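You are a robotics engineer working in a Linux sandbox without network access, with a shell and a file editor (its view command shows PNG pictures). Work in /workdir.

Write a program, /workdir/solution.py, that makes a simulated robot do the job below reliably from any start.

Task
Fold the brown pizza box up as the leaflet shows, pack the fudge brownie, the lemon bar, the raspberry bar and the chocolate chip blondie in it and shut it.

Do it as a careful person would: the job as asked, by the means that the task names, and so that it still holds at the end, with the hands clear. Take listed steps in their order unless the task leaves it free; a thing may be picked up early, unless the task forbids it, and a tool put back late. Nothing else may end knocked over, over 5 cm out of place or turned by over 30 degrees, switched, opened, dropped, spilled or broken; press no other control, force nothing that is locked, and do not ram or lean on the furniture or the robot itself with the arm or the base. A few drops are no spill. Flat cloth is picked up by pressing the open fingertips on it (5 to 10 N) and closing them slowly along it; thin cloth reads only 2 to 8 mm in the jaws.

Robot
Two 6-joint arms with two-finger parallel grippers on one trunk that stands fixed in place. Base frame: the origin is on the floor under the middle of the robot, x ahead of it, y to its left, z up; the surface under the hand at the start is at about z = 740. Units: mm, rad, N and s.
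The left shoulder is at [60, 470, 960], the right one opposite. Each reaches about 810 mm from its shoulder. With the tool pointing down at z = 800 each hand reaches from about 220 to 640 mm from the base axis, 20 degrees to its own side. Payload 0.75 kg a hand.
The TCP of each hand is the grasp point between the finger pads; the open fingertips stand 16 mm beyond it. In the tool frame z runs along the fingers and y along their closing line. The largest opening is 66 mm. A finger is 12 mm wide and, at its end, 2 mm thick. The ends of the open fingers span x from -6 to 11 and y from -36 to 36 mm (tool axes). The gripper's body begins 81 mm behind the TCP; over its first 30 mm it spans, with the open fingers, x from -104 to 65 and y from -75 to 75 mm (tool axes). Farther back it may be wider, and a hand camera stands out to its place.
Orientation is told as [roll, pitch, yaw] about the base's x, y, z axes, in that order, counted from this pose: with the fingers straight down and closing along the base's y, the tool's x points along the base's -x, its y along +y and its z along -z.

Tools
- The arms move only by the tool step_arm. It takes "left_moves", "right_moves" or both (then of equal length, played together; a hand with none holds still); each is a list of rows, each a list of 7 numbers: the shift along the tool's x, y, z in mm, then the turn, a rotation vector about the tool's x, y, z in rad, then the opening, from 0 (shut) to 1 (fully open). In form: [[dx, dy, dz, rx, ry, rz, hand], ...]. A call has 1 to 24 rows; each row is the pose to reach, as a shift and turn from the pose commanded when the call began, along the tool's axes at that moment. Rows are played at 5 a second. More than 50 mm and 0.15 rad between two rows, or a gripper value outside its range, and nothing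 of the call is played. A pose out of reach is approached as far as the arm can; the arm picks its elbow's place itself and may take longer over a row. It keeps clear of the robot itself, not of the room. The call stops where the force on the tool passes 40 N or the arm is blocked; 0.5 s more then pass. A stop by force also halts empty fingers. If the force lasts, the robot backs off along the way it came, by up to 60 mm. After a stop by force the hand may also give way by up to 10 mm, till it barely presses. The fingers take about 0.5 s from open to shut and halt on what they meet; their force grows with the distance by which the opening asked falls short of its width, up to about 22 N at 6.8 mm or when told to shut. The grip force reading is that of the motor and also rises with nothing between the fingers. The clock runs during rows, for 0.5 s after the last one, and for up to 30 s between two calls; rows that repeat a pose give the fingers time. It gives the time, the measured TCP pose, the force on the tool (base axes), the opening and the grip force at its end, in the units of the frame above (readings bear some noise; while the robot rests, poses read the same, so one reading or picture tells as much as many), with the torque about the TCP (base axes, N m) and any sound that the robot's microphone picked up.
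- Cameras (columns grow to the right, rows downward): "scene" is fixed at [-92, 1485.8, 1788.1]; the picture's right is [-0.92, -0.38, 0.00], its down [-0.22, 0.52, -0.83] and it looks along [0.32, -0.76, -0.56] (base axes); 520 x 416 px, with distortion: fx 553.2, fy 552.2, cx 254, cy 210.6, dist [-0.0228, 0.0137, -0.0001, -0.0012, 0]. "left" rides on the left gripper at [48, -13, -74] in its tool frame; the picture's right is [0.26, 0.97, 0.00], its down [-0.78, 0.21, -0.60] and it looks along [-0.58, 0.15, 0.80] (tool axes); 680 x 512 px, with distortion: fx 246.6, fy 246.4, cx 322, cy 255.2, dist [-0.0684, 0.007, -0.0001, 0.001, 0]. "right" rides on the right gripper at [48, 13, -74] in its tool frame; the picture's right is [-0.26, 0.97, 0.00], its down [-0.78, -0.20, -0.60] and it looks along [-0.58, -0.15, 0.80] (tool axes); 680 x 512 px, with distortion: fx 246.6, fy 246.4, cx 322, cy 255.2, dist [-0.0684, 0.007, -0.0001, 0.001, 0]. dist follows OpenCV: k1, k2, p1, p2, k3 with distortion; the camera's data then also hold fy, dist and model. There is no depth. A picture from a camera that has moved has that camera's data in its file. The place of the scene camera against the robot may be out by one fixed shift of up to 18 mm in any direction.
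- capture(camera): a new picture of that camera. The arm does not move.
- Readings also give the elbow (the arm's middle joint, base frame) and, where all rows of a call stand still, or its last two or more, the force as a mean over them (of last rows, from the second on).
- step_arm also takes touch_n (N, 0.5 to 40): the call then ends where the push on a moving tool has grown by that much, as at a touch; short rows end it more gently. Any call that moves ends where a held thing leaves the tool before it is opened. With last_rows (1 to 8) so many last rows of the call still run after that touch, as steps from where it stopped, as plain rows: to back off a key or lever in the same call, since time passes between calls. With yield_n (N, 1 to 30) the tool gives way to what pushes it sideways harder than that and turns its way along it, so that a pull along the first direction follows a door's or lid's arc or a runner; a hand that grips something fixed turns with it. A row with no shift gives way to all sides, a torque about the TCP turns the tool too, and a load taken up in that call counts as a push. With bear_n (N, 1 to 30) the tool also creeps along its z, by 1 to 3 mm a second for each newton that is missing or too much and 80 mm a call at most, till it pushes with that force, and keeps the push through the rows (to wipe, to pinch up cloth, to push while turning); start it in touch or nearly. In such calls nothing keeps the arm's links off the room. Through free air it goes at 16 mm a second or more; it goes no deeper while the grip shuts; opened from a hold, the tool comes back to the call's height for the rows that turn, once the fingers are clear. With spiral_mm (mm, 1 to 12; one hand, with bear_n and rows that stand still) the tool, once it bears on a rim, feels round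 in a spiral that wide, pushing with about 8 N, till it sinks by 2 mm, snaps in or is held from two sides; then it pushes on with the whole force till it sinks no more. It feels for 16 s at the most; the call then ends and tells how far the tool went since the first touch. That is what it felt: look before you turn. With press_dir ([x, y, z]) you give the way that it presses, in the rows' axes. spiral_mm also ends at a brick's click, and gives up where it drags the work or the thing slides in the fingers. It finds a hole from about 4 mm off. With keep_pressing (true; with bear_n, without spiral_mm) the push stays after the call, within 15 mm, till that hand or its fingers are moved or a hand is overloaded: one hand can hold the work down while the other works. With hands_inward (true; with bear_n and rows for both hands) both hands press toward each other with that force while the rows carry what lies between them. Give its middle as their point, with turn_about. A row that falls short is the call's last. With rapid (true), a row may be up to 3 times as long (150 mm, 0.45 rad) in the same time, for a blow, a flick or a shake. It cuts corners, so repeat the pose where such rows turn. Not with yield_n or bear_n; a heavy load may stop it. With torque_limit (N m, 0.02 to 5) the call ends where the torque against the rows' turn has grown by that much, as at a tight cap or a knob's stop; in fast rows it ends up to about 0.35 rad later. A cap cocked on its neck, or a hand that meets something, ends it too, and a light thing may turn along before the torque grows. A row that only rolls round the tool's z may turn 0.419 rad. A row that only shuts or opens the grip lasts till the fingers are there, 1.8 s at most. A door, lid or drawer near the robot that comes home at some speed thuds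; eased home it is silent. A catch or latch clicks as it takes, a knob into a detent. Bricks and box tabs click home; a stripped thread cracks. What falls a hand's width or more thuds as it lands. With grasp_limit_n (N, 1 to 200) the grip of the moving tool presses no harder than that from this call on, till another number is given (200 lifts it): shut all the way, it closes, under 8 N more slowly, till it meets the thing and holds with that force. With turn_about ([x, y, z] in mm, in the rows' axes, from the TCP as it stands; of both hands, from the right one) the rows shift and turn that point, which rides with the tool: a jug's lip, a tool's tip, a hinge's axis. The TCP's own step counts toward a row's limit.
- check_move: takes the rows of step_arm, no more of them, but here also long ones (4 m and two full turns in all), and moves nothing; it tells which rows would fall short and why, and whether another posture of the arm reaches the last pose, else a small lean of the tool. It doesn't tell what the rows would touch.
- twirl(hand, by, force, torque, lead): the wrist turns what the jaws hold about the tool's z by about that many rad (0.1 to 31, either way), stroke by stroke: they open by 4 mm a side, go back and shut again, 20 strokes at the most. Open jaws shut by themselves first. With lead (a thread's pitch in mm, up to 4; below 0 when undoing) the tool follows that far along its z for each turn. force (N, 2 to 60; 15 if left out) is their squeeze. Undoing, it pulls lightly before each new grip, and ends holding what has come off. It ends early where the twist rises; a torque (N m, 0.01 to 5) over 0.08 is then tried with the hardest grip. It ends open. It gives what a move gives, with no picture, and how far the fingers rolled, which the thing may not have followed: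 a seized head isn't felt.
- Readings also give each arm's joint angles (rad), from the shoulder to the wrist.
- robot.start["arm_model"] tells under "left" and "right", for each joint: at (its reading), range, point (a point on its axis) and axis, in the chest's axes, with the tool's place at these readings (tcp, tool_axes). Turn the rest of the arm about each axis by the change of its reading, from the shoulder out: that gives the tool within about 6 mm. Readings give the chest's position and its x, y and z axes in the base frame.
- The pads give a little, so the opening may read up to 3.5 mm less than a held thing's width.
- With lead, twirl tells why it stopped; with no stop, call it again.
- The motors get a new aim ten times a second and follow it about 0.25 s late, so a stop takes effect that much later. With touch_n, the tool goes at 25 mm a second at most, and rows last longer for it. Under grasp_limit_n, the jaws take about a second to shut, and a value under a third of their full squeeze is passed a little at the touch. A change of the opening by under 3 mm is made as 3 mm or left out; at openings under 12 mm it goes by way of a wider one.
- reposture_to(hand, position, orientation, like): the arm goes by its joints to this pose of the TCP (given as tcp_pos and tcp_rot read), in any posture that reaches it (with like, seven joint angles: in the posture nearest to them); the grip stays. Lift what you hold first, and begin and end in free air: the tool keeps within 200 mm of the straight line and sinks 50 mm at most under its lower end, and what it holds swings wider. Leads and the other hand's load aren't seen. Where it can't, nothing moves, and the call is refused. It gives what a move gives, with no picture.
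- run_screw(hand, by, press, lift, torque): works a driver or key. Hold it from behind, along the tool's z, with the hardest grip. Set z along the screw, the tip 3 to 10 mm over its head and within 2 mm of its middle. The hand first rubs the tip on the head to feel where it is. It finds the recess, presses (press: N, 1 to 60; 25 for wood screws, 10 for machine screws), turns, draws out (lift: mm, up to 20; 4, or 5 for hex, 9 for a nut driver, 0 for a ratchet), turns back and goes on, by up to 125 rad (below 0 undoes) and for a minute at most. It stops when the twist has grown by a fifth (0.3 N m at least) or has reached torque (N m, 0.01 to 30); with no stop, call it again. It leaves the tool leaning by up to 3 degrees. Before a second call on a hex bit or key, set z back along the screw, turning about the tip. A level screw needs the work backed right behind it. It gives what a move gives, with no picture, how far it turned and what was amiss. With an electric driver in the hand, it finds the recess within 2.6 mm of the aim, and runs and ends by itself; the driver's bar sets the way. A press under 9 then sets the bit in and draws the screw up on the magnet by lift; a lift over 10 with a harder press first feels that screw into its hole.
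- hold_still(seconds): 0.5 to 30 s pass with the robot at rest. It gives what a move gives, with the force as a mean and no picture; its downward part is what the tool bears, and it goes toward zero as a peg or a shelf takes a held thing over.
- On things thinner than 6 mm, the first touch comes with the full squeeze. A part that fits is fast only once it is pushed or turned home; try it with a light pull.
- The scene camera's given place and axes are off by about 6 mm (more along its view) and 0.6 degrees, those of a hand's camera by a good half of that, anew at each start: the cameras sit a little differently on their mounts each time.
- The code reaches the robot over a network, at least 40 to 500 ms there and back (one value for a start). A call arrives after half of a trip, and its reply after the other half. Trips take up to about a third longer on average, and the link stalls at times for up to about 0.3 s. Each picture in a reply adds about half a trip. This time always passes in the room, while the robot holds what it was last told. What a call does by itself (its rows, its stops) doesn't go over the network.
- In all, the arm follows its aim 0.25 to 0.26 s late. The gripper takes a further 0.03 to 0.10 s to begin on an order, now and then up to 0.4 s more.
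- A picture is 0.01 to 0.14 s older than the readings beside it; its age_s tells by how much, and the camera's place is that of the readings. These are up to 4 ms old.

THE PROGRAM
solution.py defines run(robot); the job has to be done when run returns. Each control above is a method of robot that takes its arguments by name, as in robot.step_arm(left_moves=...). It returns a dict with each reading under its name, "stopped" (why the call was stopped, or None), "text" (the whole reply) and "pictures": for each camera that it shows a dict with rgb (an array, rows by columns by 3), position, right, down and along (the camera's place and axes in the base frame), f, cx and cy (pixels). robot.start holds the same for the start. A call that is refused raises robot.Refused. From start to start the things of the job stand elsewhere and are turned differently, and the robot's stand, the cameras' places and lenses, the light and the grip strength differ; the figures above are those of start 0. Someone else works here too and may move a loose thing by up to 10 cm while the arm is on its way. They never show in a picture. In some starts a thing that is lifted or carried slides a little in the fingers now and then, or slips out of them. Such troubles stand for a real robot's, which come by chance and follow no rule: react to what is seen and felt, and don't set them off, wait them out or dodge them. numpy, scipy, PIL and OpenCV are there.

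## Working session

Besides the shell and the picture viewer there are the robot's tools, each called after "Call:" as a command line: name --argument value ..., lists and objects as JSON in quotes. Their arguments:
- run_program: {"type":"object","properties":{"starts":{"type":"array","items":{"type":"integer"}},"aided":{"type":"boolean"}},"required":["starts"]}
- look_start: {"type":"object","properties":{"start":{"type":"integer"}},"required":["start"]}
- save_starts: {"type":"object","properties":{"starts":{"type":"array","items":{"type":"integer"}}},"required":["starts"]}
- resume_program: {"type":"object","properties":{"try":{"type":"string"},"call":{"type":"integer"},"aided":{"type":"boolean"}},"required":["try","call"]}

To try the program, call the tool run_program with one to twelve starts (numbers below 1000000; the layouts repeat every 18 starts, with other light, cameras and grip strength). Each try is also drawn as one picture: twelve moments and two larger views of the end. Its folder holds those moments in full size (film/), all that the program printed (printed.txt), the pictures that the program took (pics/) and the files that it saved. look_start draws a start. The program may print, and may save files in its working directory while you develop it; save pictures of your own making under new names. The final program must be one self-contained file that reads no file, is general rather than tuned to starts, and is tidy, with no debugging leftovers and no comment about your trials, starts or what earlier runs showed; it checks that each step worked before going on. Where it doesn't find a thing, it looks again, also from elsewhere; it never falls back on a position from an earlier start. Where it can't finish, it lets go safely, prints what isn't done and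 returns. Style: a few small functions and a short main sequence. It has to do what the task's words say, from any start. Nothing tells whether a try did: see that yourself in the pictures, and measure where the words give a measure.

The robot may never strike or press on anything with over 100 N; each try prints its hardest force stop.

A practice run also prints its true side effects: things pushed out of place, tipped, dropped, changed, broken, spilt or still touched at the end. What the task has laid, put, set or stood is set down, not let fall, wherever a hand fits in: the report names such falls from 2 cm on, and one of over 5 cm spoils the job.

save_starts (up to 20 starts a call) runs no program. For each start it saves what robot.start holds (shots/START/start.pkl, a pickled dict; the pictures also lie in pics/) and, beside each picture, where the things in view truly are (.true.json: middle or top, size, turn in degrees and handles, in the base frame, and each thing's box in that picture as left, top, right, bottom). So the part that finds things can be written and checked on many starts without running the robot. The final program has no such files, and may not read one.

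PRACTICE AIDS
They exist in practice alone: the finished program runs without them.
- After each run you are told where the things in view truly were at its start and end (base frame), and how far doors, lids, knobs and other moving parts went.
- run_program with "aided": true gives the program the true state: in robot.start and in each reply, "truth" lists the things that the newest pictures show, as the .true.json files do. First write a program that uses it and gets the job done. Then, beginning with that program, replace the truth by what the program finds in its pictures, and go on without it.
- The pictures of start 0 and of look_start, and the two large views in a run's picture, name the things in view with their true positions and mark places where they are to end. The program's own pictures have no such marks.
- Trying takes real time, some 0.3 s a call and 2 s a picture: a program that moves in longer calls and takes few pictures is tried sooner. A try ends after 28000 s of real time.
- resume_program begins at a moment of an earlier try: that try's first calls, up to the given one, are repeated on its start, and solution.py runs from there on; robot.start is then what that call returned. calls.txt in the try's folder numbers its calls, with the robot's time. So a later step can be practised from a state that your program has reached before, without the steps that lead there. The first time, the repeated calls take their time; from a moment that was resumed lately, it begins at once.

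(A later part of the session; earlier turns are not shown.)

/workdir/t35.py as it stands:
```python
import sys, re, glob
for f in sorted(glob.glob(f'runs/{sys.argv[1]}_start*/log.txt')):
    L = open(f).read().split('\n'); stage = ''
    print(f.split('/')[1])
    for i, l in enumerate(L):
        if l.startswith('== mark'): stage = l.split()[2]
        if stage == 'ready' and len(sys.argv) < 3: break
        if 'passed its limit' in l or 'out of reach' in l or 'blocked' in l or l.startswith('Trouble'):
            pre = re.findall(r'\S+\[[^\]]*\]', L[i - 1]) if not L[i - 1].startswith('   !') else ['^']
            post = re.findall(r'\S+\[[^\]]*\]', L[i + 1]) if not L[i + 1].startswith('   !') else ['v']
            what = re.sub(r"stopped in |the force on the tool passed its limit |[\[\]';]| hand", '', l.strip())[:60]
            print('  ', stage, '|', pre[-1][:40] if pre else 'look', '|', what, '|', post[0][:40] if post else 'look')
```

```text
truly, parts that move: brown pizza box front wall turns from 90 (shut) to 0 (open) degrees: -0 at the start, -0.1 to 91.9 on the way, 89.6 at the end; brown pizza box wall top turns from 90 (shut) to 0 (open) degrees: -0 at the start, -0.1 to 81.2 on the way, 79.1 at the end; brown pizza box right side turns from 90 (shut) to 0 (open) degrees: 0 at the start, 0 to 146.8 on the way, 89.5 at the end; brown pizza box right front ear turns from 90 (shut) to 0 (open) degrees: -0 at the start, -27.9 to 136 on the way, 89.6 at the end; brown pizza box inner wall turns from 90 (shut) to 0 (open) degrees: -0 at the start, -0.1 to 136.9 on the way, 100 at the end; brown pizza box left lid wing turns from 90 (shut) to 0 (open) degrees: 0 at the start, 0 to 162.8 on the way, 94.1 at the end; brown pizza box left back ear turns from 90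 (shut) to 0 (open) degrees: 0 at the start, -32.8 to 143.2 on the way, 89.6 at the end; brown pizza box lid turns from 90 (shut) to 0 (open) degrees: 0 at the start, -1.4 to 92.3 on the way, 92.3 at the end

start 22: the program ran to its end; ended at 2541 s after 1384 calls; force stops 0; side effects: none; picture: runs/129_start22/film.png
truly, at the start (base frame, mm): brown pizza box middle [355.0, 160.0, 741.0], turned -21.0 degrees; fudge brownie middle [498.0, -179.0, 754.0], turned 107.0 degrees; brown pizza box inside top [356.0, 162.0, 743.0], turned -21.0 degrees; lemon bar middle [480.0, -106.0, 754.0], turned 105.0 degrees; raspberry bar middle [391.0, -205.0, 754.0], turned 103.0 degrees; chocolate chip blondie middle [373.0, -132.0, 754.0], turned 101.0 degrees; brown pizza box front wall middle [312.0, 45.0, 741.0], turned to -0.0 degrees (shut 90.0, open 0.0); brown pizza box wall top middle [301.0, 17.0, 741.0], turned to -0.0 degrees (shut 90.0, open 0.0); brown pizza box left side middle [245.0, 202.0, 741.0], turned to 0.0 degrees (shut 90.0, open 0.0); brown pizza box right side middle [466.0, 118.0, 741.0], turned to 0.0 degrees (shut 90.0, open 0.0); brown pizza box left front ear middle [202.0, 87.0, 741.0], turned to -0.0 degrees (shut 90.0, open 0.0); small baking sheet middle [435.0, -156.0, 746.0], turned 104.0 degrees; brown pizza box inner wall middle [291.0, -11.0, 741.0], turned to -0.0 degrees (shut 90.0, open 0.0); brown pizza box right front ear middle [422.0, 4.0, 741.0], turned to -0.0 degrees (shut 90.0, open 0.0); brown pizza box back wall middle [399.0, 275.0, 741.0], turned to -0.0 degrees (shut 90.0, open 0.0); brown pizza box left back ear middle [289.0, 317.0, 741.0], turned to 0.0 degrees (shut 90.0, open 0.0)
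truly, at the end (base frame, mm): brown pizza box lid middle [477.0, 163.0, 801.0], turned to 88.3 degrees (shut 90.0, open 0.0); brown pizza box wall top middle [474.0, 62.0, 795.0], turned to 82.6 degrees (shut 90.0, open 0.0); small baking sheet middle [435.0, -152.0, 746.0], turned 104.0 degrees; brown pizza box lid flap middle [475.0, 71.0, 786.0], turned to 90.3 degrees (shut 90.0, open 0.0); brown pizza box left lid wing middle [391.0, 160.0, 781.0], turned to 94.0 degrees (shut 90.0, open 0.0); brown pizza box inner wall middle [475.0, 66.0, 769.0], turned to 96.5 degrees (shut 90.0, open 0.0); brown pizza box front wall middle [474.0, 59.0, 768.0], turned to 89.5 degrees (shut 90.0, open 0.0); brown pizza box left side middle [385.0, 158.0, 768.0], turned to 89.2 degrees (shut 90.0, open 0.0); brown pizza box right side middle [569.0, 153.0, 768.0], turned to 89.2 degrees (shut 90.0, open 0.0); brown pizza box back wall middle [479.0, 253.0, 768.0], turned to 87.3 degrees (shut 90.0, open 0.0); bottle collar middle [450.0, -395.0, 752.0], turned -90.0 degrees; travel cap middle [535.0, -410.0, 761.0], turned -90.0 degrees; box leaflet middle [724.0, 48.0, 873.0], turned -88.0 degrees; handle ring middle [275.0, -450.0, 757.0], turned -90.0 degrees
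truly, parts that move: brown pizza box front wall turns from 90 (shut) to 0 (open) degrees: -0 at the start, -0.3 to 90.6 on the way, 89.5 at the end; brown pizza box wall top turns from 90 (shut) to 0 (open) degrees: -0 at the start, -0 to 84.9 on the way, 82.6 at the end; brown pizza box left side turns from 90 (shut) to 0 (open) degrees: 0 at the start, 0 to 150 on the way, 89.2 at the end; brown pizza box right side turns from 90 (shut) to 0 (open) degrees: 0 at the start, 0 to 147.8 on the way, 89.2 at the end; brown pizza box left front ear turns from 90 (shut) to 0 (open) degrees: -0 at the start, -41.8 to 138.2 on the way, 89.6 at the end; brown pizza box inner wall turns from 90 (shut) to 0 (open) degrees: -0 at the start, -0 to 136.3 on the way, 96.5 at the end; brown pizza box right front ear turns from 90 (shut) to 0 (open) degrees: -0 at the start, -32.3 to 131 on the way, 89.6 at the end; brown pizza box back wall turns from 90 (shut) to 0 (open) degrees: -0 at the start, -2.5 to 90.5 on the way, 87.3 at the end

start 27: the program ran to its end; ended at 141 s after 116 calls; force stops 1, the hardest at 40 N; side effects: bake box is still touched; picture: runs/129_start27/film.png
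truly, at the start (base frame, mm): brown pizza box middle [458.0, 213.0, 741.0], turned 10.0 degrees; fudge brownie middle [429.0, -55.0, 754.0], turned -85.0 degrees; brown pizza box inside top [458.0, 215.0, 743.0], turned 10.0 degrees; lemon bar middle [432.0, -130.0, 754.0], turned -87.0 degrees; raspberry bar middle [539.0, -51.0, 754.0], turned -89.0 degrees; chocolate chip blondie middle [542.0, -126.0, 754.0], turned -91.0 degrees; small baking sheet middle [485.0, -90.0, 746.0], turned -88.0 degrees; brown pizza box left front ear middle [362.0, 73.0, 741.0], turned to -0.0 degrees (shut 90.0, open 0.0); brown pizza box left side middle [342.0, 193.0, 741.0], turned to 0.0 degrees (shut 90.0, open 0.0); air vent middle [410.0, -295.0, 751.0], turned -90.0 degrees; brown pizza box inner wall middle [488.0, 33.0, 741.0], turned to -0.0 degrees (shut 90.0, open 0.0); brown pizza box wall top middle [483.0, 62.0, 741.0], turned to -0.0 degrees (shut 90.0, open 0.0); brown pizza box left back ear middle [321.0, 314.0, 741.0], turned to 0.0 degrees (shut 90.0, open 0.0); handle ring middle [325.0, -350.0, 757.0], turned -90.0 degrees; bottle collar middle [500.0, -295.0, 752.0], turned -90.0 degrees; brown pizza box front wall middle [478.0, 91.0, 741.0], turned to -0.0 degrees (shut 90.0, open 0.0)
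truly, at the end (base frame, mm): brown pizza box middle [430.0, 210.0, 1098.0], turned 13.0 degrees; fudge brownie middle [429.0, -55.0, 754.0], turned -85.0 degrees; brown pizza box inside top [428.0, 212.0, 1099.0], turned 13.0 degrees; lemon bar middle [432.0, -130.0, 754.0], turned -87.0 degrees; raspberry bar middle [539.0, -51.0, 754.0], turned -89.0 degrees; chocolate chip blondie middle [542.0, -126.0, 754.0], turned -91.0 degrees; brown pizza box left side middle [375.0, 198.0, 996.0], turned to 19.4 degrees (shut 90.0, open 0.0); brown pizza box left front ear middle [396.0, 78.0, 999.0], turned to -0.0 degrees (shut 90.0, open 0.0); brown pizza box left back ear middle [354.0, 319.0, 993.0], turned to 0.0 degrees (shut 90.0, open 0.0); brown pizza box front wall middle [451.0, 89.0, 1101.0], turned to 0.1 degrees (shut 90.0, open 0.0); brown pizza box back wall middle [410.0, 332.0, 1095.0], turned to -2.8 degrees (shut 90.0, open 0.0); brown pizza box wall top middle [457.0, 59.0, 1102.0], turned to -0.1 degrees (shut 90.0, open 0.0); brown pizza box right side middle [478.0, 221.0, 1206.0], turned to 0.1 degrees (shut 90.0, open 0.0); brown pizza box inner wall middle [462.0, 31.0, 1102.0], turned to -0.0 degrees (shut 90.0, open 0.0); brown pizza box right front ear middle [499.0, 100.0, 1208.0], turned to 0.9 degrees (shut 90.0, open 0.0); brown pizza box right back ear middle [457.0, 342.0, 1203.0], turned to -0.0 degrees (shut 90.0, open 0.0)
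truly, parts that move: brown pizza box left front ear turns from 90 (shut) to 0 (open) degrees: -0 at the start, -0 to -0 on the way, -0 at the end; brown pizza box left side turns from 90 (shut) to 0 (open) degrees: 0 at the start, 0 to 45 on the way, 19.4 at the end; brown pizza box inner wall turns from 90 (shut) to 0 (open) degrees: -0 at the start, -0 to -0 on the way, -0 at the end; brown pizza box wall top turns from 90 (shut) to 0 (open) degrees: -0 at the start, -0.1 to -0 on the way, -0.1 at the end; brown pizza box left back ear turns from 90 (shut) to 0 (open) degrees: 0 at the start, 0 to 0 on the way, 0 at the end; brown pizza box front wall turns from 90 (shut) to 0 (open) degrees: -0 at the start, -0 to 0.2 on the way, 0.1 at the end; brown pizza box lid turns from 90 (shut) to 0 (open) degrees: 0 at the start, 0 to 0 on the way, 0 at the end; brown pizza box right lid wing turns from 90 (shut) to 0 (open) degrees: 0 at the start, 0 to 0 on the way, 0 at the end

start 20: the program ran to its end; ended at 2923 s after 1613 calls; force stops 3, the hardest at 49 N; side effects: bake box lid is still touched; picture: runs/129_start20/film.png
truly, at the start (base frame, mm): brown pizza box middle [360.0, 124.0, 741.0], turned 1.0 degrees; fudge brownie middle [529.0, -236.0, 754.0], turned 96.0 degrees; brown pizza box inside top [360.0, 126.0, 743.0], turned 1.0 degrees; lemon bar middle [525.0, -161.0, 754.0], turned 94.0 degrees; raspberry bar middle [419.0, -242.0, 754.0], turned 92.0 degrees; chocolate chip blondie middle [416.0, -167.0, 754.0], turned 90.0 degrees; brown pizza box left front ear middle [244.0, 0.0, 741.0], turned to -0.0 degrees (shut 90.0, open 0.0); brown pizza box left side middle [242.0, 122.0, 741.0], turned to 0.0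 degrees (shut 90.0, open 0.0); brown pizza box front wall middle [362.0, 1.0, 741.0], turned to -0.0 degrees (shut 90.0, open 0.0); brown pizza box wall top middle [363.0, -29.0, 741.0], turned to -0.0 degrees (shut 90.0, open 0.0); brown pizza box inner wall middle [363.0, -59.0, 741.0], turned to -0.0 degrees (shut 90.0, open 0.0); small baking sheet middle [472.0, -201.0, 746.0], turned 93.0 degrees; brown pizza box left back ear middle [241.0, 245.0, 741.0], turned to 0.0 degrees (shut 90.0, open 0.0); brown pizza box back wall middle [359.0, 247.0, 741.0], turned to -0.0 degrees (shut 90.0, open 0.0); brown pizza box right front ear middle [480.0, 3.0, 741.0], turned to -0.0 degrees (shut 90.0, open 0.0); brown pizza box right side middle [479.0, 126.0, 741.0], turned to 0.0 degrees (shut 90.0, open 0.0)
truly, at the end (base frame, mm): brown pizza box middle [469.0, 128.0, 742.0], turned -19.0 degrees; brown pizza box inside top [470.0, 130.0, 743.0], turned -19.0 degrees; lemon bar middle [525.0, -161.0, 754.0], turned 94.0 degrees; raspberry bar middle [419.0, -242.0, 754.0], turned 92.0 degrees; chocolate chip blondie middle [416.0, -167.0, 754.0], turned 90.0 degrees; brown pizza box left lid wing middle [457.0, 391.0, 760.0], turned to 60.3 degrees (shut 90.0, open 0.0); brown pizza box lid middle [548.0, 356.0, 741.0], turned to 0.0 degrees (shut 90.0, open 0.0); brown pizza box lid flap middle [585.0, 464.0, 742.0], turned to 0.1 degrees (shut 90.0, open 0.0); brown pizza box back wall middle [509.0, 245.0, 741.0], turned to -0.0 degrees (shut 90.0, open 0.0); brown pizza box left back ear middle [442.0, 240.0, 768.0], turned to 83.0 degrees (shut 90.0, open 0.0); brown pizza box right lid wing middle [629.0, 332.0, 762.0], turned to 96.5 degrees (shut 90.0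, open 0.0); brown pizza box right back ear middle [560.0, 200.0, 768.0], turned to 81.6 degrees (shut 90.0, open 0.0); brown pizza box left side middle [382.0, 158.0, 768.0], turned to 89.7 degrees (shut 90.0, open 0.0); small baking sheet middle [472.0, -201.0, 746.0], turned 93.0 degrees; shoe basket middle [502.0, 635.0, 762.0], turned -86.0 degrees; baby shoe middle [316.0, 580.0, 761.0], turned -96.0 degrees
truly, parts that move: brown pizza box left front ear turns from 90 (shut) to 0 (open) degrees: -0 at the start, -36.9 to 143.3 on the way, 89.6 at the end; brown pizza box left side turns from 90 (shut) to 0 (open) degrees: 0 at the start, 0 to 148.8 on the way, 89.7 at the end; brown pizza box front wall turns from 90 (shut) to 0 (open) degrees: -0 at the start, -0.7 to 90.5 on the way, 89.6 at the end; brown pizza box wall top turns from 90 (shut) to 0 (open) degrees: -0 at the start, -1.1 to 81.2 on the way, 77.4 at the end; brown pizza box inner wall turns from 90 (shut) to 0 (open) degrees: -0 at the start, -0 to 143.3 on the way, 101.6 at the end; brown pizza box left back ear turns from 90 (shut) to 0 (open) degrees: 0 at the start, -36.9 to 141.3 on the way, 83 at the end; brown pizza box back wall turns from 90 (shut) to 0 (open) degrees: -0 at the start, -3.3 to 0.3 on the way, -0 at the end; brown pizza box right front ear turns from 90 (shut) to 0 (open) degrees: -0 at the start, -48.9 to 134.7 on the way, 89.6 at the end

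start 33: the program ran to its end; ended at 2267 s after 1276 calls; force stops 1, the hardest at 48 N; side effects: none; picture: runs/129_start33/film.png
truly, at the start (base frame, mm): brown pizza box middle [384.0, 136.0, 741.0], turned 34.0 degrees; fudge brownie middle [433.0, -166.0, 754.0], turned 179.0 degrees; brown pizza box inside top [383.0, 138.0, 743.0], turned 34.0 degrees; lemon bar middle [358.0, -162.0, 754.0], turned 177.0 degrees; raspberry bar middle [426.0, -276.0, 754.0], turned 175.0 degrees; chocolate chip blondie middle [351.0, -271.0, 754.0], turned 173.0 degrees; brown pizza box left side middle [286.0, 70.0, 741.0], turned to 0.0 degrees (shut 90.0, open 0.0); brown pizza box back wall middle [315.0, 238.0, 741.0], turned to -0.0 degrees (shut 90.0, open 0.0); brown pizza box left back ear middle [218.0, 171.0, 741.0], turned to 0.0 degrees (shut 90.0, open 0.0); brown pizza box front wall middle [453.0, 34.0, 741.0], turned to -0.0 degrees (shut 90.0, open 0.0); brown pizza box left front ear middle [355.0, -31.0, 741.0], turned to -0.0 degrees (shut 90.0, open 0.0); brown pizza box right side middle [482.0, 203.0, 741.0], turned to 0.0 degrees (shut 90.0, open 0.0); brown pizza box wall top middle [470.0, 10.0, 741.0], turned to -0.0 degrees (shut 90.0, open 0.0); small baking sheet middle [392.0, -219.0, 746.0], turned 176.0 degrees; brown pizza box inner wall middle [487.0, -15.0, 741.0], turned to -0.0 degrees (shut 90.0, open 0.0); brown pizza box right back ear middle [413.0, 304.0, 741.0], turned to 0.0 degrees (shut 90.0, open 0.0)
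truly, at the end (base frame, mm): brown pizza box middle [474.0, 149.0, 741.0], turned -1.0 degrees; brown pizza box inside top [474.0, 150.0, 743.0], turned -1.0 degrees; small baking sheet middle [392.0, -219.0, 746.0], turned 176.0 degrees; brown pizza box lid middle [474.0, 154.0, 791.0], turned to 92.4 degrees (shut 90.0, open 0.0); brown pizza box wall top middle [473.0, 55.0, 795.0], turned to 78.3 degrees (shut 90.0, open 0.0); brown pizza box inner wall middle [473.0, 59.0, 770.0], turned to 100.7 degrees (shut 90.0, open 0.0); brown pizza box lid flap middle [473.0, 63.0, 766.0], turned to 87.8 degrees (shut 90.0, open 0.0); brown pizza box front wall middle [472.0, 52.0, 768.0], turned to 89.6 degrees (shut 90.0, open 0.0); brown pizza box left lid wing middle [389.0, 153.0, 770.0], turned to 94.2 degrees (shut 90.0, open 0.0); brown pizza box left side middle [383.0, 150.0, 768.0], turned to 89.5 degrees (shut 90.0, open 0.0); brown pizza box right side middle [566.0, 147.0, 768.0], turned to 89.5 degrees (shut 90.0, open 0.0); brown pizza box back wall middle [476.0, 245.0, 768.0], turned to 89.6 degrees (shut 90.0, open 0.0); box leaflet middle [712.0, 86.0, 873.0], turned -105.0 degrees; bottle collar middle [450.0, -445.0, 752.0], turned -90.0 degrees; handle ring middle [275.0, -500.0, 757.0], turned -90.0 degrees; name band middle [535.0, -555.0, 749.0], turned -90.0 degrees
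truly, parts that move: brown pizza box left side turns from 90 (shut) to 0 (open) degrees: 0 at the start, 0 to 150 on the way, 89.5 at the end; brown pizza box back wall turns from 90 (shut) to 0 (open) degrees: -0 at the start, -2.3 to 90.5 on the way, 89.6 at the end; brown pizza box left back ear turns from 90 (shut) to 0 (open) degrees: 0 at the start, -42 to 141.6 on the way, 89.6 at the end; brown pizza box front wall turns from 90 (shut) to 0 (open) degrees: -0 at the start, -0.1 to 91 on the way, 89.6 at the end; brown pizza box left front ear turns from 90 (shut) to 0 (open) degrees: -0 at the start, -42.1 to 144.2 on the way, 89.6 at the end; brown pizza box right side turns from 90 (shut) to 0 (open) degrees: 0 at the start, 0 to 149.6 on the way, 89.5 at the end; brown pizza box wall top turns from 90 (shut) to 0 (open) degrees: -0 at the start, -0 to 80.7 on the way, 78.3 at the end; brown pizza box inner wall turns from 90 (shut) to 0 (open) degrees: -0 at the start, -0 to 142.2 on the way, 100.7 at the end

start 23: the program ran to its end; ended at 2485 s after 1490 calls; force stops 1, the hardest at 41 N; side effects: none; picture: runs/129_start23/film.png
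truly, at the start (base frame, mm): brown pizza box middle [328.0, 285.0, 741.0], turned 12.0 degrees; fudge brownie middle [584.0, -174.0, 754.0], turned 98.0 degrees; brown pizza box inside top [327.0, 286.0, 743.0], turned 12.0 degrees; lemon bar middle [578.0, -99.0, 754.0], turned 96.0 degrees; raspberry bar middle [475.0, -184.0, 754.0], turned 94.0 degrees; chocolate chip blondie middle [468.0, -109.0, 754.0], turned 92.0 degrees; brown pizza box front wall middle [354.0, 164.0, 741.0], turned to -0.0 degrees (shut 90.0, open 0.0); brown pizza box wall top middle [360.0, 135.0, 741.0], turned to -0.0 degrees (shut 90.0, open 0.0); brown pizza box inner wall middle [366.0, 106.0, 741.0], turned to -0.0 degrees (shut 90.0, open 0.0); brown pizza box right front ear middle [469.0, 190.0, 741.0], turned to -0.0 degrees (shut 90.0, open 0.0); brown pizza box left front ear middle [238.0, 140.0, 741.0], turned to -0.0 degrees (shut 90.0, open 0.0); brown pizza box right side middle [443.0, 310.0, 741.0], turned to 0.0 degrees (shut 90.0, open 0.0); brown pizza box left side middle [212.0, 260.0, 741.0], turned to -0.0 degrees (shut 90.0, open 0.0); brown pizza box back wall middle [302.0, 405.0, 741.0], turned to -0.0 degrees (shut 90.0, open 0.0); brown pizza box right back ear middle [417.0, 429.0, 741.0], turned to 0.0 degrees (shut 90.0, open 0.0); brown pizza box left back ear middle [187.0, 380.0, 741.0], turned to 0.0 degrees (shut 90.0, open 0.0)
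truly, at the end (base frame, mm): brown pizza box inside top [443.0, 152.0, 743.0], turned 6.0 degrees; brown pizza box lid middle [442.0, 155.0, 791.0], turned to 92.6 degrees (shut 90.0, open 0.0); brown pizza box wall top middle [453.0, 57.0, 795.0], turned to 80.7 degrees (shut 90.0, open 0.0); air vent middle [360.0, -295.0, 751.0], turned -90.0 degrees; bottle collar middle [450.0, -295.0, 752.0], turned -90.0 degrees; brown pizza box inner wall middle [453.0, 61.0, 769.0], turned to 98.4 degrees (shut 90.0, open 0.0); brown pizza box lid flap middle [452.0, 64.0, 766.0], turned to 87.6 degrees (shut 90.0, open 0.0); brown pizza box front wall middle [453.0, 54.0, 768.0], turned to 89.5 degrees (shut 90.0, open 0.0); brown pizza box left lid wing middle [357.0, 143.0, 770.0], turned to 93.2 degrees (shut 90.0, open 0.0); brown pizza box left side middle [352.0, 140.0, 768.0], turned to 89.7 degrees (shut 90.0, open 0.0); training bottle middle [435.0, -390.0, 789.0], turned -90.0 degrees; brown pizza box right side middle [534.0, 160.0, 768.0], turned to 89.5 degrees (shut 90.0, open 0.0); small baking sheet middle [526.0, -141.0, 746.0], turned 95.0 degrees; travel cap middle [535.0, -310.0, 761.0], turned -90.0 degrees; bottle nipple middle [350.0, -380.0, 758.0], turned -90.0 degrees; brown pizza box back wall middle [433.0, 246.0, 768.0], turned to 89.5 degrees (shut 90.0, open 0.0)
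truly, parts that move: brown pizza box front wall turns from 90 (shut) to 0 (open) degrees: -0 at the start, -0.2 to 91.3 on the way, 89.5 at the end; brown pizza box wall top turns from 90 (shut) to 0 (open) degrees: -0 at the start, -0 to 83.3 on the way, 80.7 at the end; brown pizza box inner wall turns from 90 (shut) to 0 (open) degrees: -0 at the start, -0 to 135.9 on the way, 98.4 at the end; brown pizza box right front ear turns from 90 (shut) to 0 (open) degrees: -0 at the start, -42.7 to 136.5 on the way, 89.6 at the end; brown pizza box left front ear turns from 90 (shut) to 0 (open) degrees: -0 at the start, -43.7 to 137.8 on the way, 89.6 at the end; brown pizza box right side turns from 90 (shut) to 0 (open) degrees: 0 at the start, 0 to 150.2 on the way, 89.5 at the end; brown pizza box left side turns from 90 (shut) to 0 (open) degrees: -0 at the start, -0 to 150.5 on the way, 89.7 at the end; brown pizza box back wall turns from 90 (shut) to 0 (open) degrees: -0 at the start, -2 to 90.5 on the way, 89.5 at the end

start 24: the program ran to its end; ended at 2198 s after 1391 calls; force stops 0; side effects: none; picture: runs/129_start24/film.png
truly, at the start (base frame, mm): brown pizza box middle [442.0, 93.0, 741.0], turned -19.0 degrees; fudge brownie middle [680.0, -244.0, 754.0], turned 89.0 degrees; brown pizza box inside top [442.0, 94.0, 743.0], turned -19.0 degrees; lemon bar middle [686.0, -169.0, 754.0], turned 87.0 degrees; raspberry bar middle [570.0, -236.0, 754.0], turned 85.0 degrees; chocolate chip blondie middle [576.0, -161.0, 754.0], turned 83.0 degrees; brown pizza box left front ear middle [290.0, 15.0, 741.0], turned to -0.0 degrees (shut 90.0, open 0.0); brown pizza box left side middle [330.0, 131.0, 741.0], turned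 to 0.0 degrees (shut 90.0, open 0.0); brown pizza box inner wall middle [383.0, -80.0, 741.0], turned to -0.0 degrees (shut 90.0, open 0.0); brown pizza box wall top middle [392.0, -52.0, 741.0], turned to -0.0 degrees (shut 90.0, open 0.0); brown pizza box front wall middle [402.0, -24.0, 741.0], turned to -0.0 degrees (shut 90.0, open 0.0); brown pizza box left back ear middle [369.0, 247.0, 741.0], turned to 0.0 degrees (shut 90.0, open 0.0); brown pizza box right front ear middle [514.0, -61.0, 741.0], turned to -0.0 degrees (shut 90.0, open 0.0); brown pizza box back wall middle [481.0, 209.0, 741.0], turned to -0.0 degrees (shut 90.0, open 0.0); air vent middle [410.0, -395.0, 751.0], turned -90.0 degrees; brown pizza box right side middle [553.0, 55.0, 741.0], turned to 0.0 degrees (shut 90.0, open 0.0)
truly, at the end (base frame, mm): brown pizza box inside top [438.0, 158.0, 743.0], turned 4.0 degrees; brown pizza box wall top middle [445.0, 63.0, 795.0], turned to 78.6 degrees (shut 90.0, open 0.0); brown pizza box lid middle [438.0, 161.0, 791.0], turned to 92.4 degrees (shut 90.0, open 0.0); brown pizza box inner wall middle [445.0, 66.0, 770.0], turned to 100.5 degrees (shut 90.0, open 0.0); brown pizza box front wall middle [445.0, 59.0, 768.0], turned to 89.6 degrees (shut 90.0, open 0.0); brown pizza box lid flap middle [444.0, 70.0, 766.0], turned to 87.8 degrees (shut 90.0, open 0.0); brown pizza box left lid wing middle [353.0, 153.0, 770.0], turned to 94.3 degrees (shut 90.0, open 0.0); brown pizza box left side middle [347.0, 150.0, 768.0], turned to 89.5 degrees (shut 90.0, open 0.0); brown pizza box right side middle [530.0, 162.0, 768.0], turned to 89.5 degrees (shut 90.0, open 0.0); brown pizza box back wall middle [432.0, 252.0, 768.0], turned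 to 89.6 degrees (shut 90.0, open 0.0); air vent middle [410.0, -395.0, 751.0], turned -90.0 degrees; bottle collar middle [500.0, -395.0, 752.0], turned -90.0 degrees; small baking sheet middle [628.0, -203.0, 746.0], turned 86.0 degrees; bottle nipple middle [400.0, -480.0, 758.0], turned -90.0 degrees; travel cap middle [585.0, -410.0, 761.0], turned -90.0 degrees; training bottle middle [485.0, -490.0, 789.0], turned -90.0 degrees
truly, parts that move: brown pizza box left front ear turns from 90 (shut) to 0 (open) degrees: -0 at the start, -35.8 to 144.8 on the way, 89.6 at the end; brown pizza box left side turns from 90 (shut) to 0 (open) degrees: 0 at the start, 0 to 148.6 on the way, 89.5 at the end; brown pizza box inner wall turns from 90 (shut) to 0 (open) degrees: -0 at the start, -0 to 141.3 on the way, 100.5 at the end; brown pizza box wall top turns from 90 (shut) to 0 (open) degrees: -0 at the start, -0 to 81.3 on the way, 78.6 at the end; brown pizza box front wall turns from 90 (shut) to 0 (open) degrees: -0 at the start, -0.2 to 90.5 on the way, 89.6 at the end; brown pizza box left back ear turns from 90 (shut) to 0 (open) degrees: 0 at the start, -35.7 to 142.1 on the way, 89.6 at the end; brown pizza box right front ear turns from 90 (shut) to 0 (open) degrees: -0 at the start, -30.3 to 132.2 on the way, 89.6 at the end; brown pizza box back wall turns from 90 (shut) to 0 (open) degrees: -0 at the start, -3 to 90.5 on the way, 89.6 at the end
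```

```bash
cd /workdir && for s in 19 26 28 29 30 31 22 27 20 33 23 24; do echo "== $s"; tail -n 4 runs/129_start$s/printed.txt | cut -c1-250; done; python t35.py 129
```

```text
== 19
== 26
== 28
== 29
== 30
== 31
== 22
== 27
== 20
== 33
== 23
== 24
129_start19
   fold_ears | a24<-1,4,0,0>[g61 F29 fr28,in92] | ! 566 row 7 (left): at 40 N   | a46<-1,8,0,0>[g58 F7 fr48,in95]
129_start20
   find_box | a46<5,0,0,0>[g56 F26 le59] | ! 193 row 1 (left): at 44 N   | f46[g55 F-1 le26]
   fold_ears | f46[g37 F20 in122] | Trouble: the front crease does not stay folded. | look
   fold_ears | f38[g40 F35 lfe90] | ! 1312 row 2 (left): at 40 N   | f38[g40 F4 ]
   lock_front | f46<18,-9,-3,0>[g41 F32 lw61] | ! 1589 row 2 (left): at 49 N   | look
   lock_front | ^ | Trouble: the left cannot reach 488. 378. 756.. | look
129_start22
129_start23
   lock_front | look | ! 943 row 2 (left): at 41 N   | a8[g55 F26 lw14]
129_start24
129_start26
129_start27
   find_box | f46[g7 F23 ] | ! 84 row 2 (left): at 40 N   | look
   find_box | look | Trouble: the box is not where it can be seen. | look
   find_box | look | Trouble: the box is not where it can be seen. | look
129_start28
129_start29
   lock_front | look | ! 887 row 4 (left): at 41 N   | a8[g54 F26 lw13]
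129_start30
   lock_front | a24[g38 F12 rw88] | ! 858 row 3 (left): at 40 N   | f46<-3,-6,3,0>[g6 F21 rw125]
   lock_front | look | ! 923 row 3 (left): at 43 N   | v
   lock_front | ^ | ! 926 row 2 (left): at 45 N   | a8[g51 F27 lw13]
129_start31
   raise_lid | grip40.0/2.5[g40 F2 ] | ! 1255 "right out of reach, : row 9 (row 9: the arm cant tak | carry[g40 F1 ]
129_start33
   find_box | a46[g33 F8 ri104] | ! 137 row 3 (left): at 48 N   | f46[g36 F1 ri100]
```

```bash
cd /workdir && cat src/hands.py
```

```text
# ---------------------------------------------------------------- what the hands do to card
SIDES = {-1: 'left', 1: 'right'}
HANDLES = np.array([(0, 35, CARD), (70, 35, CARD), (55, -150, CARD), (-55, -150, CARD), (105, 230, CARD), (-55, 230, CARD)])


class Jaws:
    """Poses for jaws that close across a line on the box: x outward from the line, z up from the table."""

    def __init__(self, arm, box, point, out):
        self.frame = box.base @ pose(point, np.c_[out, np.cross(Z, out), Z])
        self.out, self.along = self.frame[:3, 0], self.frame[:3, 1]
        self.flip = -1 if cos(heading(self.along) - arm.away(self.frame[:3, 3])) > 0 else 1

    def tip(self, gap):
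        """The outer fingertip in the tool's frame; the inner one for a gap below 0."""
        return np.array([0, self.flip * gap / 2, TIP])

    def outer(self, x, z, tilt=0, gap=0):
        """The outer fingertip at (x, z), the hand leaning inward by tilt."""
        return self.frame @ at([x, 0, z], turn(-Y, tilt) @ axes(-Z, self.flip * X), self.tip(gap))

    def inner(self, x, z, tilt, gap):
        return self.outer(x, z, tilt, -gap)

    def inner_x(self, T, gap):
        return xf(inv(self.frame) @ T, self.tip(-gap))[0]


def steps(start, end, count):
    return np.linspace(start, end, count + 1)[1:]


def watch(right, box):
    """Put the right hand where it sees the box from the front, out of the left hand's way."""
    middle = np.r_[np.clip(box.base[:2, 3], (380, 130), (460, 280)), TABLE]
    right.travel(at(middle + (-60, -340, 230), leaning(42, 80, 15)))
    right.go(right.T, 66, grasp_limit_n=200)


def look(arm, box, point, out, height=115):
    """Find the box from above a point of it, and again from higher up if need be. Gives the jaws' poses there."""
    for lift in (0, 90, 170):
        T = arm.drawn_in(Jaws(arm, box, point, out).outer(10, height + lift))
        if not arm.joints_for([on_way for on_way, _ in arm.line(T)]):
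            arm.rise(max(T[2, 3] + 50 - arm.T[2, 3], 0), step=40)
            arm.travel(arm.drawn_in(pose(50 * Z) @ T))
        arm.go(T, 66, step=40, grasp_limit_n=200)
        views = [a.view() for a in (arm, arm.other) if a.gap > 60]
        before = box.base[:3, 3]
        if box.locate(views):
            compare(box, views)  #D
            if norm(box.base[:3, 3] - before) < 50:
                return Jaws(arm, box, point, out)
        else: compare(box, views, 'LOST')  #D
    raise Trouble('the box is not where it can be seen')


def land(arm, jaws, x, gap, weight, nudge=0):
    """Set the outer fingertip on the table at x and lean till the inner one bears too. Gives that tilt and height."""
    tilt = -4.
    arm.go(jaws.outer(x + nudge, 90, tilt, gap), gap)
    arm.travel(arm.T)
    arm.go(jaws.outer(x + nudge, 8, tilt, gap), step=14)
    if nudge:
        arm.follow(arm.line(jaws.outer(x + nudge, 2, tilt, gap), step=3))
        arm.go(jaws.outer(x, 1.5, tilt, gap), step=3)
    arm.go(jaws.outer(x, -1, tilt, gap), step=4)
    for share in (0.6, 1, 1):
        arm.press([(jaws.outer(x, -0.5, tilt, gap), gap)] * 2, -share * weight * Z, jaws.tip(20))
    while tilt < -1.5 and arm.moment @ jaws.along < 0.004 * arm.force[2]:
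        tilt += 0.3
        arm.press([(jaws.outer(x, -0.5, tilt, gap), gap)] * 2, -weight * Z)
    return tilt, -0.5 - gap * sin(tilt)


def towed(base, handle, spot):
    """The poses of the flat blank while one point of it is drawn to its place at a spot and the rest trails behind."""
    start, goal, lever = xf(base, handle), xf(spot, handle), handle - HANDLES[0]
    poses, count = [base], int(norm(goal - start) / 8) + 1
    for place in steps(start, goal, count):
        R = poses[-1][:3, :3]
        spin = np.cross(R @ lever, goal - start)[2] / count / (lever @ lever + 175 ** 2)
        poses.append(at(place, turn(Z, np.degrees(spin)) @ R, handle))
    return np.array(poses)


def drag(arm, box, spot):
    """Slide the flat blank toward a spot with both fingertips pressed on it: on its floor, or near an end to turn it."""
    def bother(handle):
        poses = towed(box.base, handle, spot)[[0, -1]]
        strain = arm.strain(spread(poses, [handle])[:, 0], -Z[None]).sum()
        return apart(poses[1:], spot)[0] / 20 + box.room.crowding(box, poses[1:])[0] + strain + (handle[0] != 0)

    handle = min(HANDLES, key=bother)
    land(arm, look(arm, box, handle, -Y), 33, 66, 14)
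    poses, pull = towed(box.base, handle, spot), unit((xf(spot, handle) - box.point(*handle)) * (1, 1, 0))
    path = [(pose(6 * pull) @ T @ inv(box.base) @ arm.T, 66) for T in poses]
    for first in range(0, len(path), 6):
        arm.press(path[first:first + 6], -14 * Z + 5.6 * pull)
    print('   towed', handle, poses[-1][:2, 3], round(heading(poses[-1][:3, 0]), 1))  #D
    box.base = poses[-1]
    let_up(arm)


def let_up(arm):
    arm.load(-3 * Z)
    arm.go(arm.T, rest=1)
    arm.rise()


def take_wall(arm, box, sx, spot=None):
    """Grip a side wall, which sets it upright, and slide the box by it to a spot.

    A loose wall is leant in, since it springs back; a locked one a little out, to leave room for the lid's wing.
    """
    jaws = look(arm, box, [sx * 91.4, 35, 0], sx * X)
    x, z, tilt = (0.7, 32, -1) if box['front'] > 85 else (-2, 24, 5)
    arm.go(jaws.outer(4, 75), 50)
    arm.travel(arm.T)
    arm.go(jaws.outer(4, z), step=12)
    arm.go(jaws.outer(x, z, tilt), 0, rest=6, grasp_limit_n=8)
    arm.go(arm.T, rest=4, grasp_limit_n=16)
    if spot is not None:
        goal = spot @ inv(box.base) @ arm.T
        arm.follow([(between(arm.T, goal, t), 0) for t in steps(0, 1, 2 * len(arm.line(goal)))])
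        box.base = spot
    trace(arm, 'wall')  #D
    arm.go(arm.T, 30, rest=1)
    arm.rise(70)
    box.expect(SIDES[sx], 88, 5)


def plan_move(arm, box, touches, shove):
    """Where to slide the box for these touches: (bother left, bother saved, spot, wall to take it by or 0)."""
    plans = []
    for sx in [sx for sx, side in SIDES.items() if box[side] > 65] or [0]:
        grip = (arm, (sx * 91.4, 35, 24), -Z)
        spot, left, saved = box.room.best_spot(box, touches + [grip], shove, 0 if sx else 2.5)
        plans.append((left + arm.strain(box.point(*grip[1])[None], -Z[None])[0], saved, spot, sx))
    return min(plans, key=lambda plan: plan[0])


def make_room(arm, box, touches, shove=pose()):
    """Slide the box to where these touches are in easy reach and nothing is in the way."""
    for _ in range(6):
        left, saved, spot, sx = plan_move(arm, box, touches, shove)
        if saved >= 1.5: print(f'   plan {left:.1f} {saved:.1f}', spot[:2, 3], round(heading(spot[:3, 0])), sx)  #D
        if saved < 1.5:
            break
        take_wall(arm, box, sx, spot) if sx else drag(arm, box, spot)
        look(arm, box, [sx * 91.4, 35, 0], sx * X if sx else -Y)
    box.spot = box.base


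def pry(arm, jaws, tilt, z, angle, end, least):
    """Pinch a low panel between its edge and the pinned inner fingertip and tip it up.

    The blank is pushed along a little as the hand leans, which keeps the edge on the outer finger.
    Gives the inner fingertip's place, the tilt, and whether the panel has folded between the jaws.
    """
    def pinch():
        arm.press([(arm.T, max(least, arm.gap - 18))] * 5, -26 * Z, grasp_limit_n=6)
        for _ in range(2):
            rock(tilt + 0.35, 4)

    def rock(to, rows, squeeze=14):
        nonlocal tilt
        x = jaws.inner_x(arm.T, arm.gap)
        keys = steps((x, tilt), (x - 0.3 * max(to - tilt, 0) - (squeeze > 0 > tilt), to), rows)
        path = [(jaws.inner(u, z, a, arm.gap), max(least, arm.gap - squeeze)) for u, a in keys]
        arm.press(path, -26 * Z - squeeze / 4 * jaws.out, jaws.tip(-60), grasp_limit_n=7.5)
        tilt = to

    if angle < 3:  # Lifted a hair, the edge stays up by a millimetre, and the finger gets a deeper hold.
        level, wide = tilt, arm.gap
        pinch()
        rock(level + 2.3, 3)
        arm.press([(arm.T, arm.opening)] * 3 + [(arm.T, min(wide + 3, 66))] * 4, -15 * Z)
        rock(level - 0.2, 3, 0)
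    pinch()
    width = arm.gap
    stiff = [(a, 1) for a in np.arange(9, 20, 1.5)] if angle < 6 else [(15, 5)]
    for to, rows in [(2.5, 4), (7.5, 4), *stiff, (24, 6), (36, 9), (end, 7)]:
        rock(to, rows)
        if to in (7.5, 24, end) or arm.gap < width - 11: trace(arm, f'a{tilt:.0f}')  #D
        if arm.gap < width - 11:
            break
    return jaws.inner_x(arm.T, arm.gap), tilt, arm.gap < width - 11 and angle + tilt > 29


def stroke(arm, box, jaws, width, angle, peak, wait, apex=None):
    """Bend a panel once toward `peak` degrees, the inner fingertip pinning the card inside its crease."""
    reach = apex or width * cos(angle) + CARD / 2 * sin(angle)
    pin = min(63 - reach, 8 if apex else width - 3 if angle > 12 else 12)
    gap, rest = min(66, reach + pin + 4), 180 - peak
    end = 35 if pin > 45 else 40 if pin > 30 else 38 if apex and angle > 15 else 46
    if peak > 90 + end:
        least = (pin * sin(rest) + CARD / 2 * (1 - cos(rest))) / sin(end + rest)
    else:
        least = (pin - width * cos(rest)) * cos(end) + width * sin(rest) * sin(end) + 1
    tilt, z = land(arm, jaws, reach - 4 if apex else gap - pin, gap, 26 if angle < 40 else 18, 12 if apex else 0)
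    x = first = jaws.inner_x(arm.T, gap)
    folded = angle > 40
    if not folded:
        x, tilt, folded = pry(arm, jaws, tilt, z, angle, end, least)

    def lean(to, count, weight, **options):
        path = [(jaws.inner(x, z, a, g), g) for a, g in steps((tilt, arm.gap), to, count)]
        arm.press(path, -weight * Z, jaws.tip(-60), **options)
        if to[0] == end: trace(arm, f'f{to[0]:.0f}')  #D
        return to[0]

    if folded:
        half = max(tilt, 0.8 * end), 0.75 * arm.gap + 0.25 * least
        for key in (half, *steps(half, (end, least), 2)):
            tilt = lean(key, 6, 20, grasp_limit_n=14)
        arm.robot.hold_still(seconds=wait)
    arm.force_trim = 0
    if not folded:
        lean((tilt, arm.gap), 3, 13)
    lean((25 if folded else min(tilt, 36), 66), 9 if folded else 6, 10)
    slid = min(x - first + gap - reach - pin, 0) * jaws.out
    back = np.r_[(box.spot - box.base)[:2, 3], 0] - slid
    back *= 50 / max(norm(back), 50)
    if norm(back) > 8:
        arm.press(arm.line(pose(back) @ arm.T, step=7), -12 * Z + 5 * unit(back), jaws.tip(-60))
        slid = slid + back
    box.base = pose(slid) @ box.base
    if apex and angle > 15:
        arm.load(-3 * Z)
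        arm.go(arm.T, rest=1)
        arm.load()
        arm.go(arm.T @ pose(-100 * Z), step=10)
    else:
        let_up(arm)


def front_reach(box):
    """How far the front wall's top stands out from its crease."""
    return 53.2 * cos(box['front']) + max(0, 6.6 * cos(box['front'] + box['top'])) + CARD / 2


def crease_needs(arm, point, out, width):
    """The touches of a stroke, and how it shoves the box along."""
    leans = [(arm, point - 20 * out + CARD * Z, sin(tilt) * out - cos(tilt) * Z) for tilt in (29, 46)]
    return [(arm, point + (width + 4) * out, -Z), *leans], pose(-20 * out)


def crease(arm, box, name, width, goal, peak):
    """Work a crease till its panel stays up at the goal by itself, or near it after further strokes."""
    k = BLANK.names.index(name)
    point, out = np.r_[BLANK.outlines[k][:2].mean(0), 0], np.cross(Z, BLANK.axis[k])
    for tries in range(16):
        if not tries or norm((box.base - box.spot)[:3, 3]) > 40:
            make_room(arm, box, *crease_needs(arm, point, out, width))
        jaws = look(arm, box, point, out)
        angle = box[name] + (box['top'] if name == 'inner' else 0)
        if name == 'front' and box['inner'] + box['top'] < 62:
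            raise Trouble('the inner wall has come unfolded')
        if angle > goal:
            return
        if norm((box.base - box.spot)[:3, 3]) > 40:
            continue
        apex = front_reach(box) if name == 'front' else None
        wait = 0.5 if name == 'flap' or angle < 40 and peak > 150 else 25
        stroke(arm, box, jaws, width, angle, peak, wait, apex)
        goal -= 4 * (angle > 60)
        box.expect(name, 55, 30)
        if name in ('inner', 'front'):
            box.expect('top', 4, 1)
        for other, spread in (('inner', 28), ('left', 8), ('right', 8)) if name == 'front' else ():
            box.expect(other, spread=spread)
        for ear in (' front ear', ' back ear') if name in SIDES.values() and angle > 40 else ():
            box.expect(name + ear, -12, 15)
    raise Trouble(f'the {name} crease does not stay folded')


def fold_sides(left, right, box):
    """Fold up both side walls, first the one that is easier to get at."""
    def bother(sx):
        return plan_move(left, box, *crease_needs(left, sx * 91.4 * X, sx * X, 53))[0]

    for sx in sorted(SIDES, key=bother):
        crease(left, box, SIDES[sx], 53, 84, 162)


def fold_ear(arm, box, sx, sy):
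    """Pin the floor with one fingertip in a corner and sweep the ear round with the other.

    A back ear has to stay well in, or the back wall would jam under it.
    """
    name = SIDES[sx] + (' front ear' if sy < 0 else ' back ear')
    pin = np.array([sx * 76.4, sy * 62.3, CARD])
    for tries in range(6):
        make_room(arm, box, [(arm, pin, -Z), (arm, (sx * 110, sy * 120, CARD), -Z)], at(pin, turn(Z, 7 * sx * sy), pin))
        look(arm, box, [sx * 60, sy * 80, 0], sy * Y, 130)
        if box[name] > (62 if sy < 0 else 82 - tries):
            return
        flip = Jaws(arm, box, pin, sy * Y).flip

        def held(swing, gap, z=-0.5):
            out = np.array([-sx * cos(swing), -sy * sin(swing), 0])
            return box.base @ at(pin + z * Z, turn(np.cross(out, Z), 5) @ axes(-Z, flip * out), (0, -flip * gap / 2, TIP))

        def sweep(keys):
            for start, end in zip(keys, keys[1:]):
                arm.press([(held(*key), key[1]) for key in steps(start, end, 5)], -16 * Z, (0, -20 * flip, TIP))
                if end[0] in (-85, -46, -120): trace(arm, f'e{-end[0]}')  #D

        arm.travel(held(-146, 66, 90))
        arm.go(held(-146, 66, 8), step=14)
        arm.go(held(-146, 66, -1), step=4)
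        for _ in range(2):
            arm.press([(held(-146, 66), 66)] * 2, -16 * Z, (0, -20 * flip, TIP))
        sweep([(-146, 66), (-128, 66), (-110, 60), (-85, 45), (-65, 28), (-46, 15), (-35, 3.5)])
        trace(arm, 'in')  #D
        arm.robot.hold_still(seconds=30)
        sweep([(-35, arm.gap + 3), (-48, 20), (-62, 30), (-85, 46), (-120, 60)])
        arm.rise(80)
        box.expect(name, 70, 30)
        box.expect(name.split()[0], 76)
    raise Trouble(f'the {name} does not stay folded')


def fold_ears(left, right, box):
    for sy in (-1, 1):
        for sx in SIDES:
            fold_ear(left, box, sx, sy)
```

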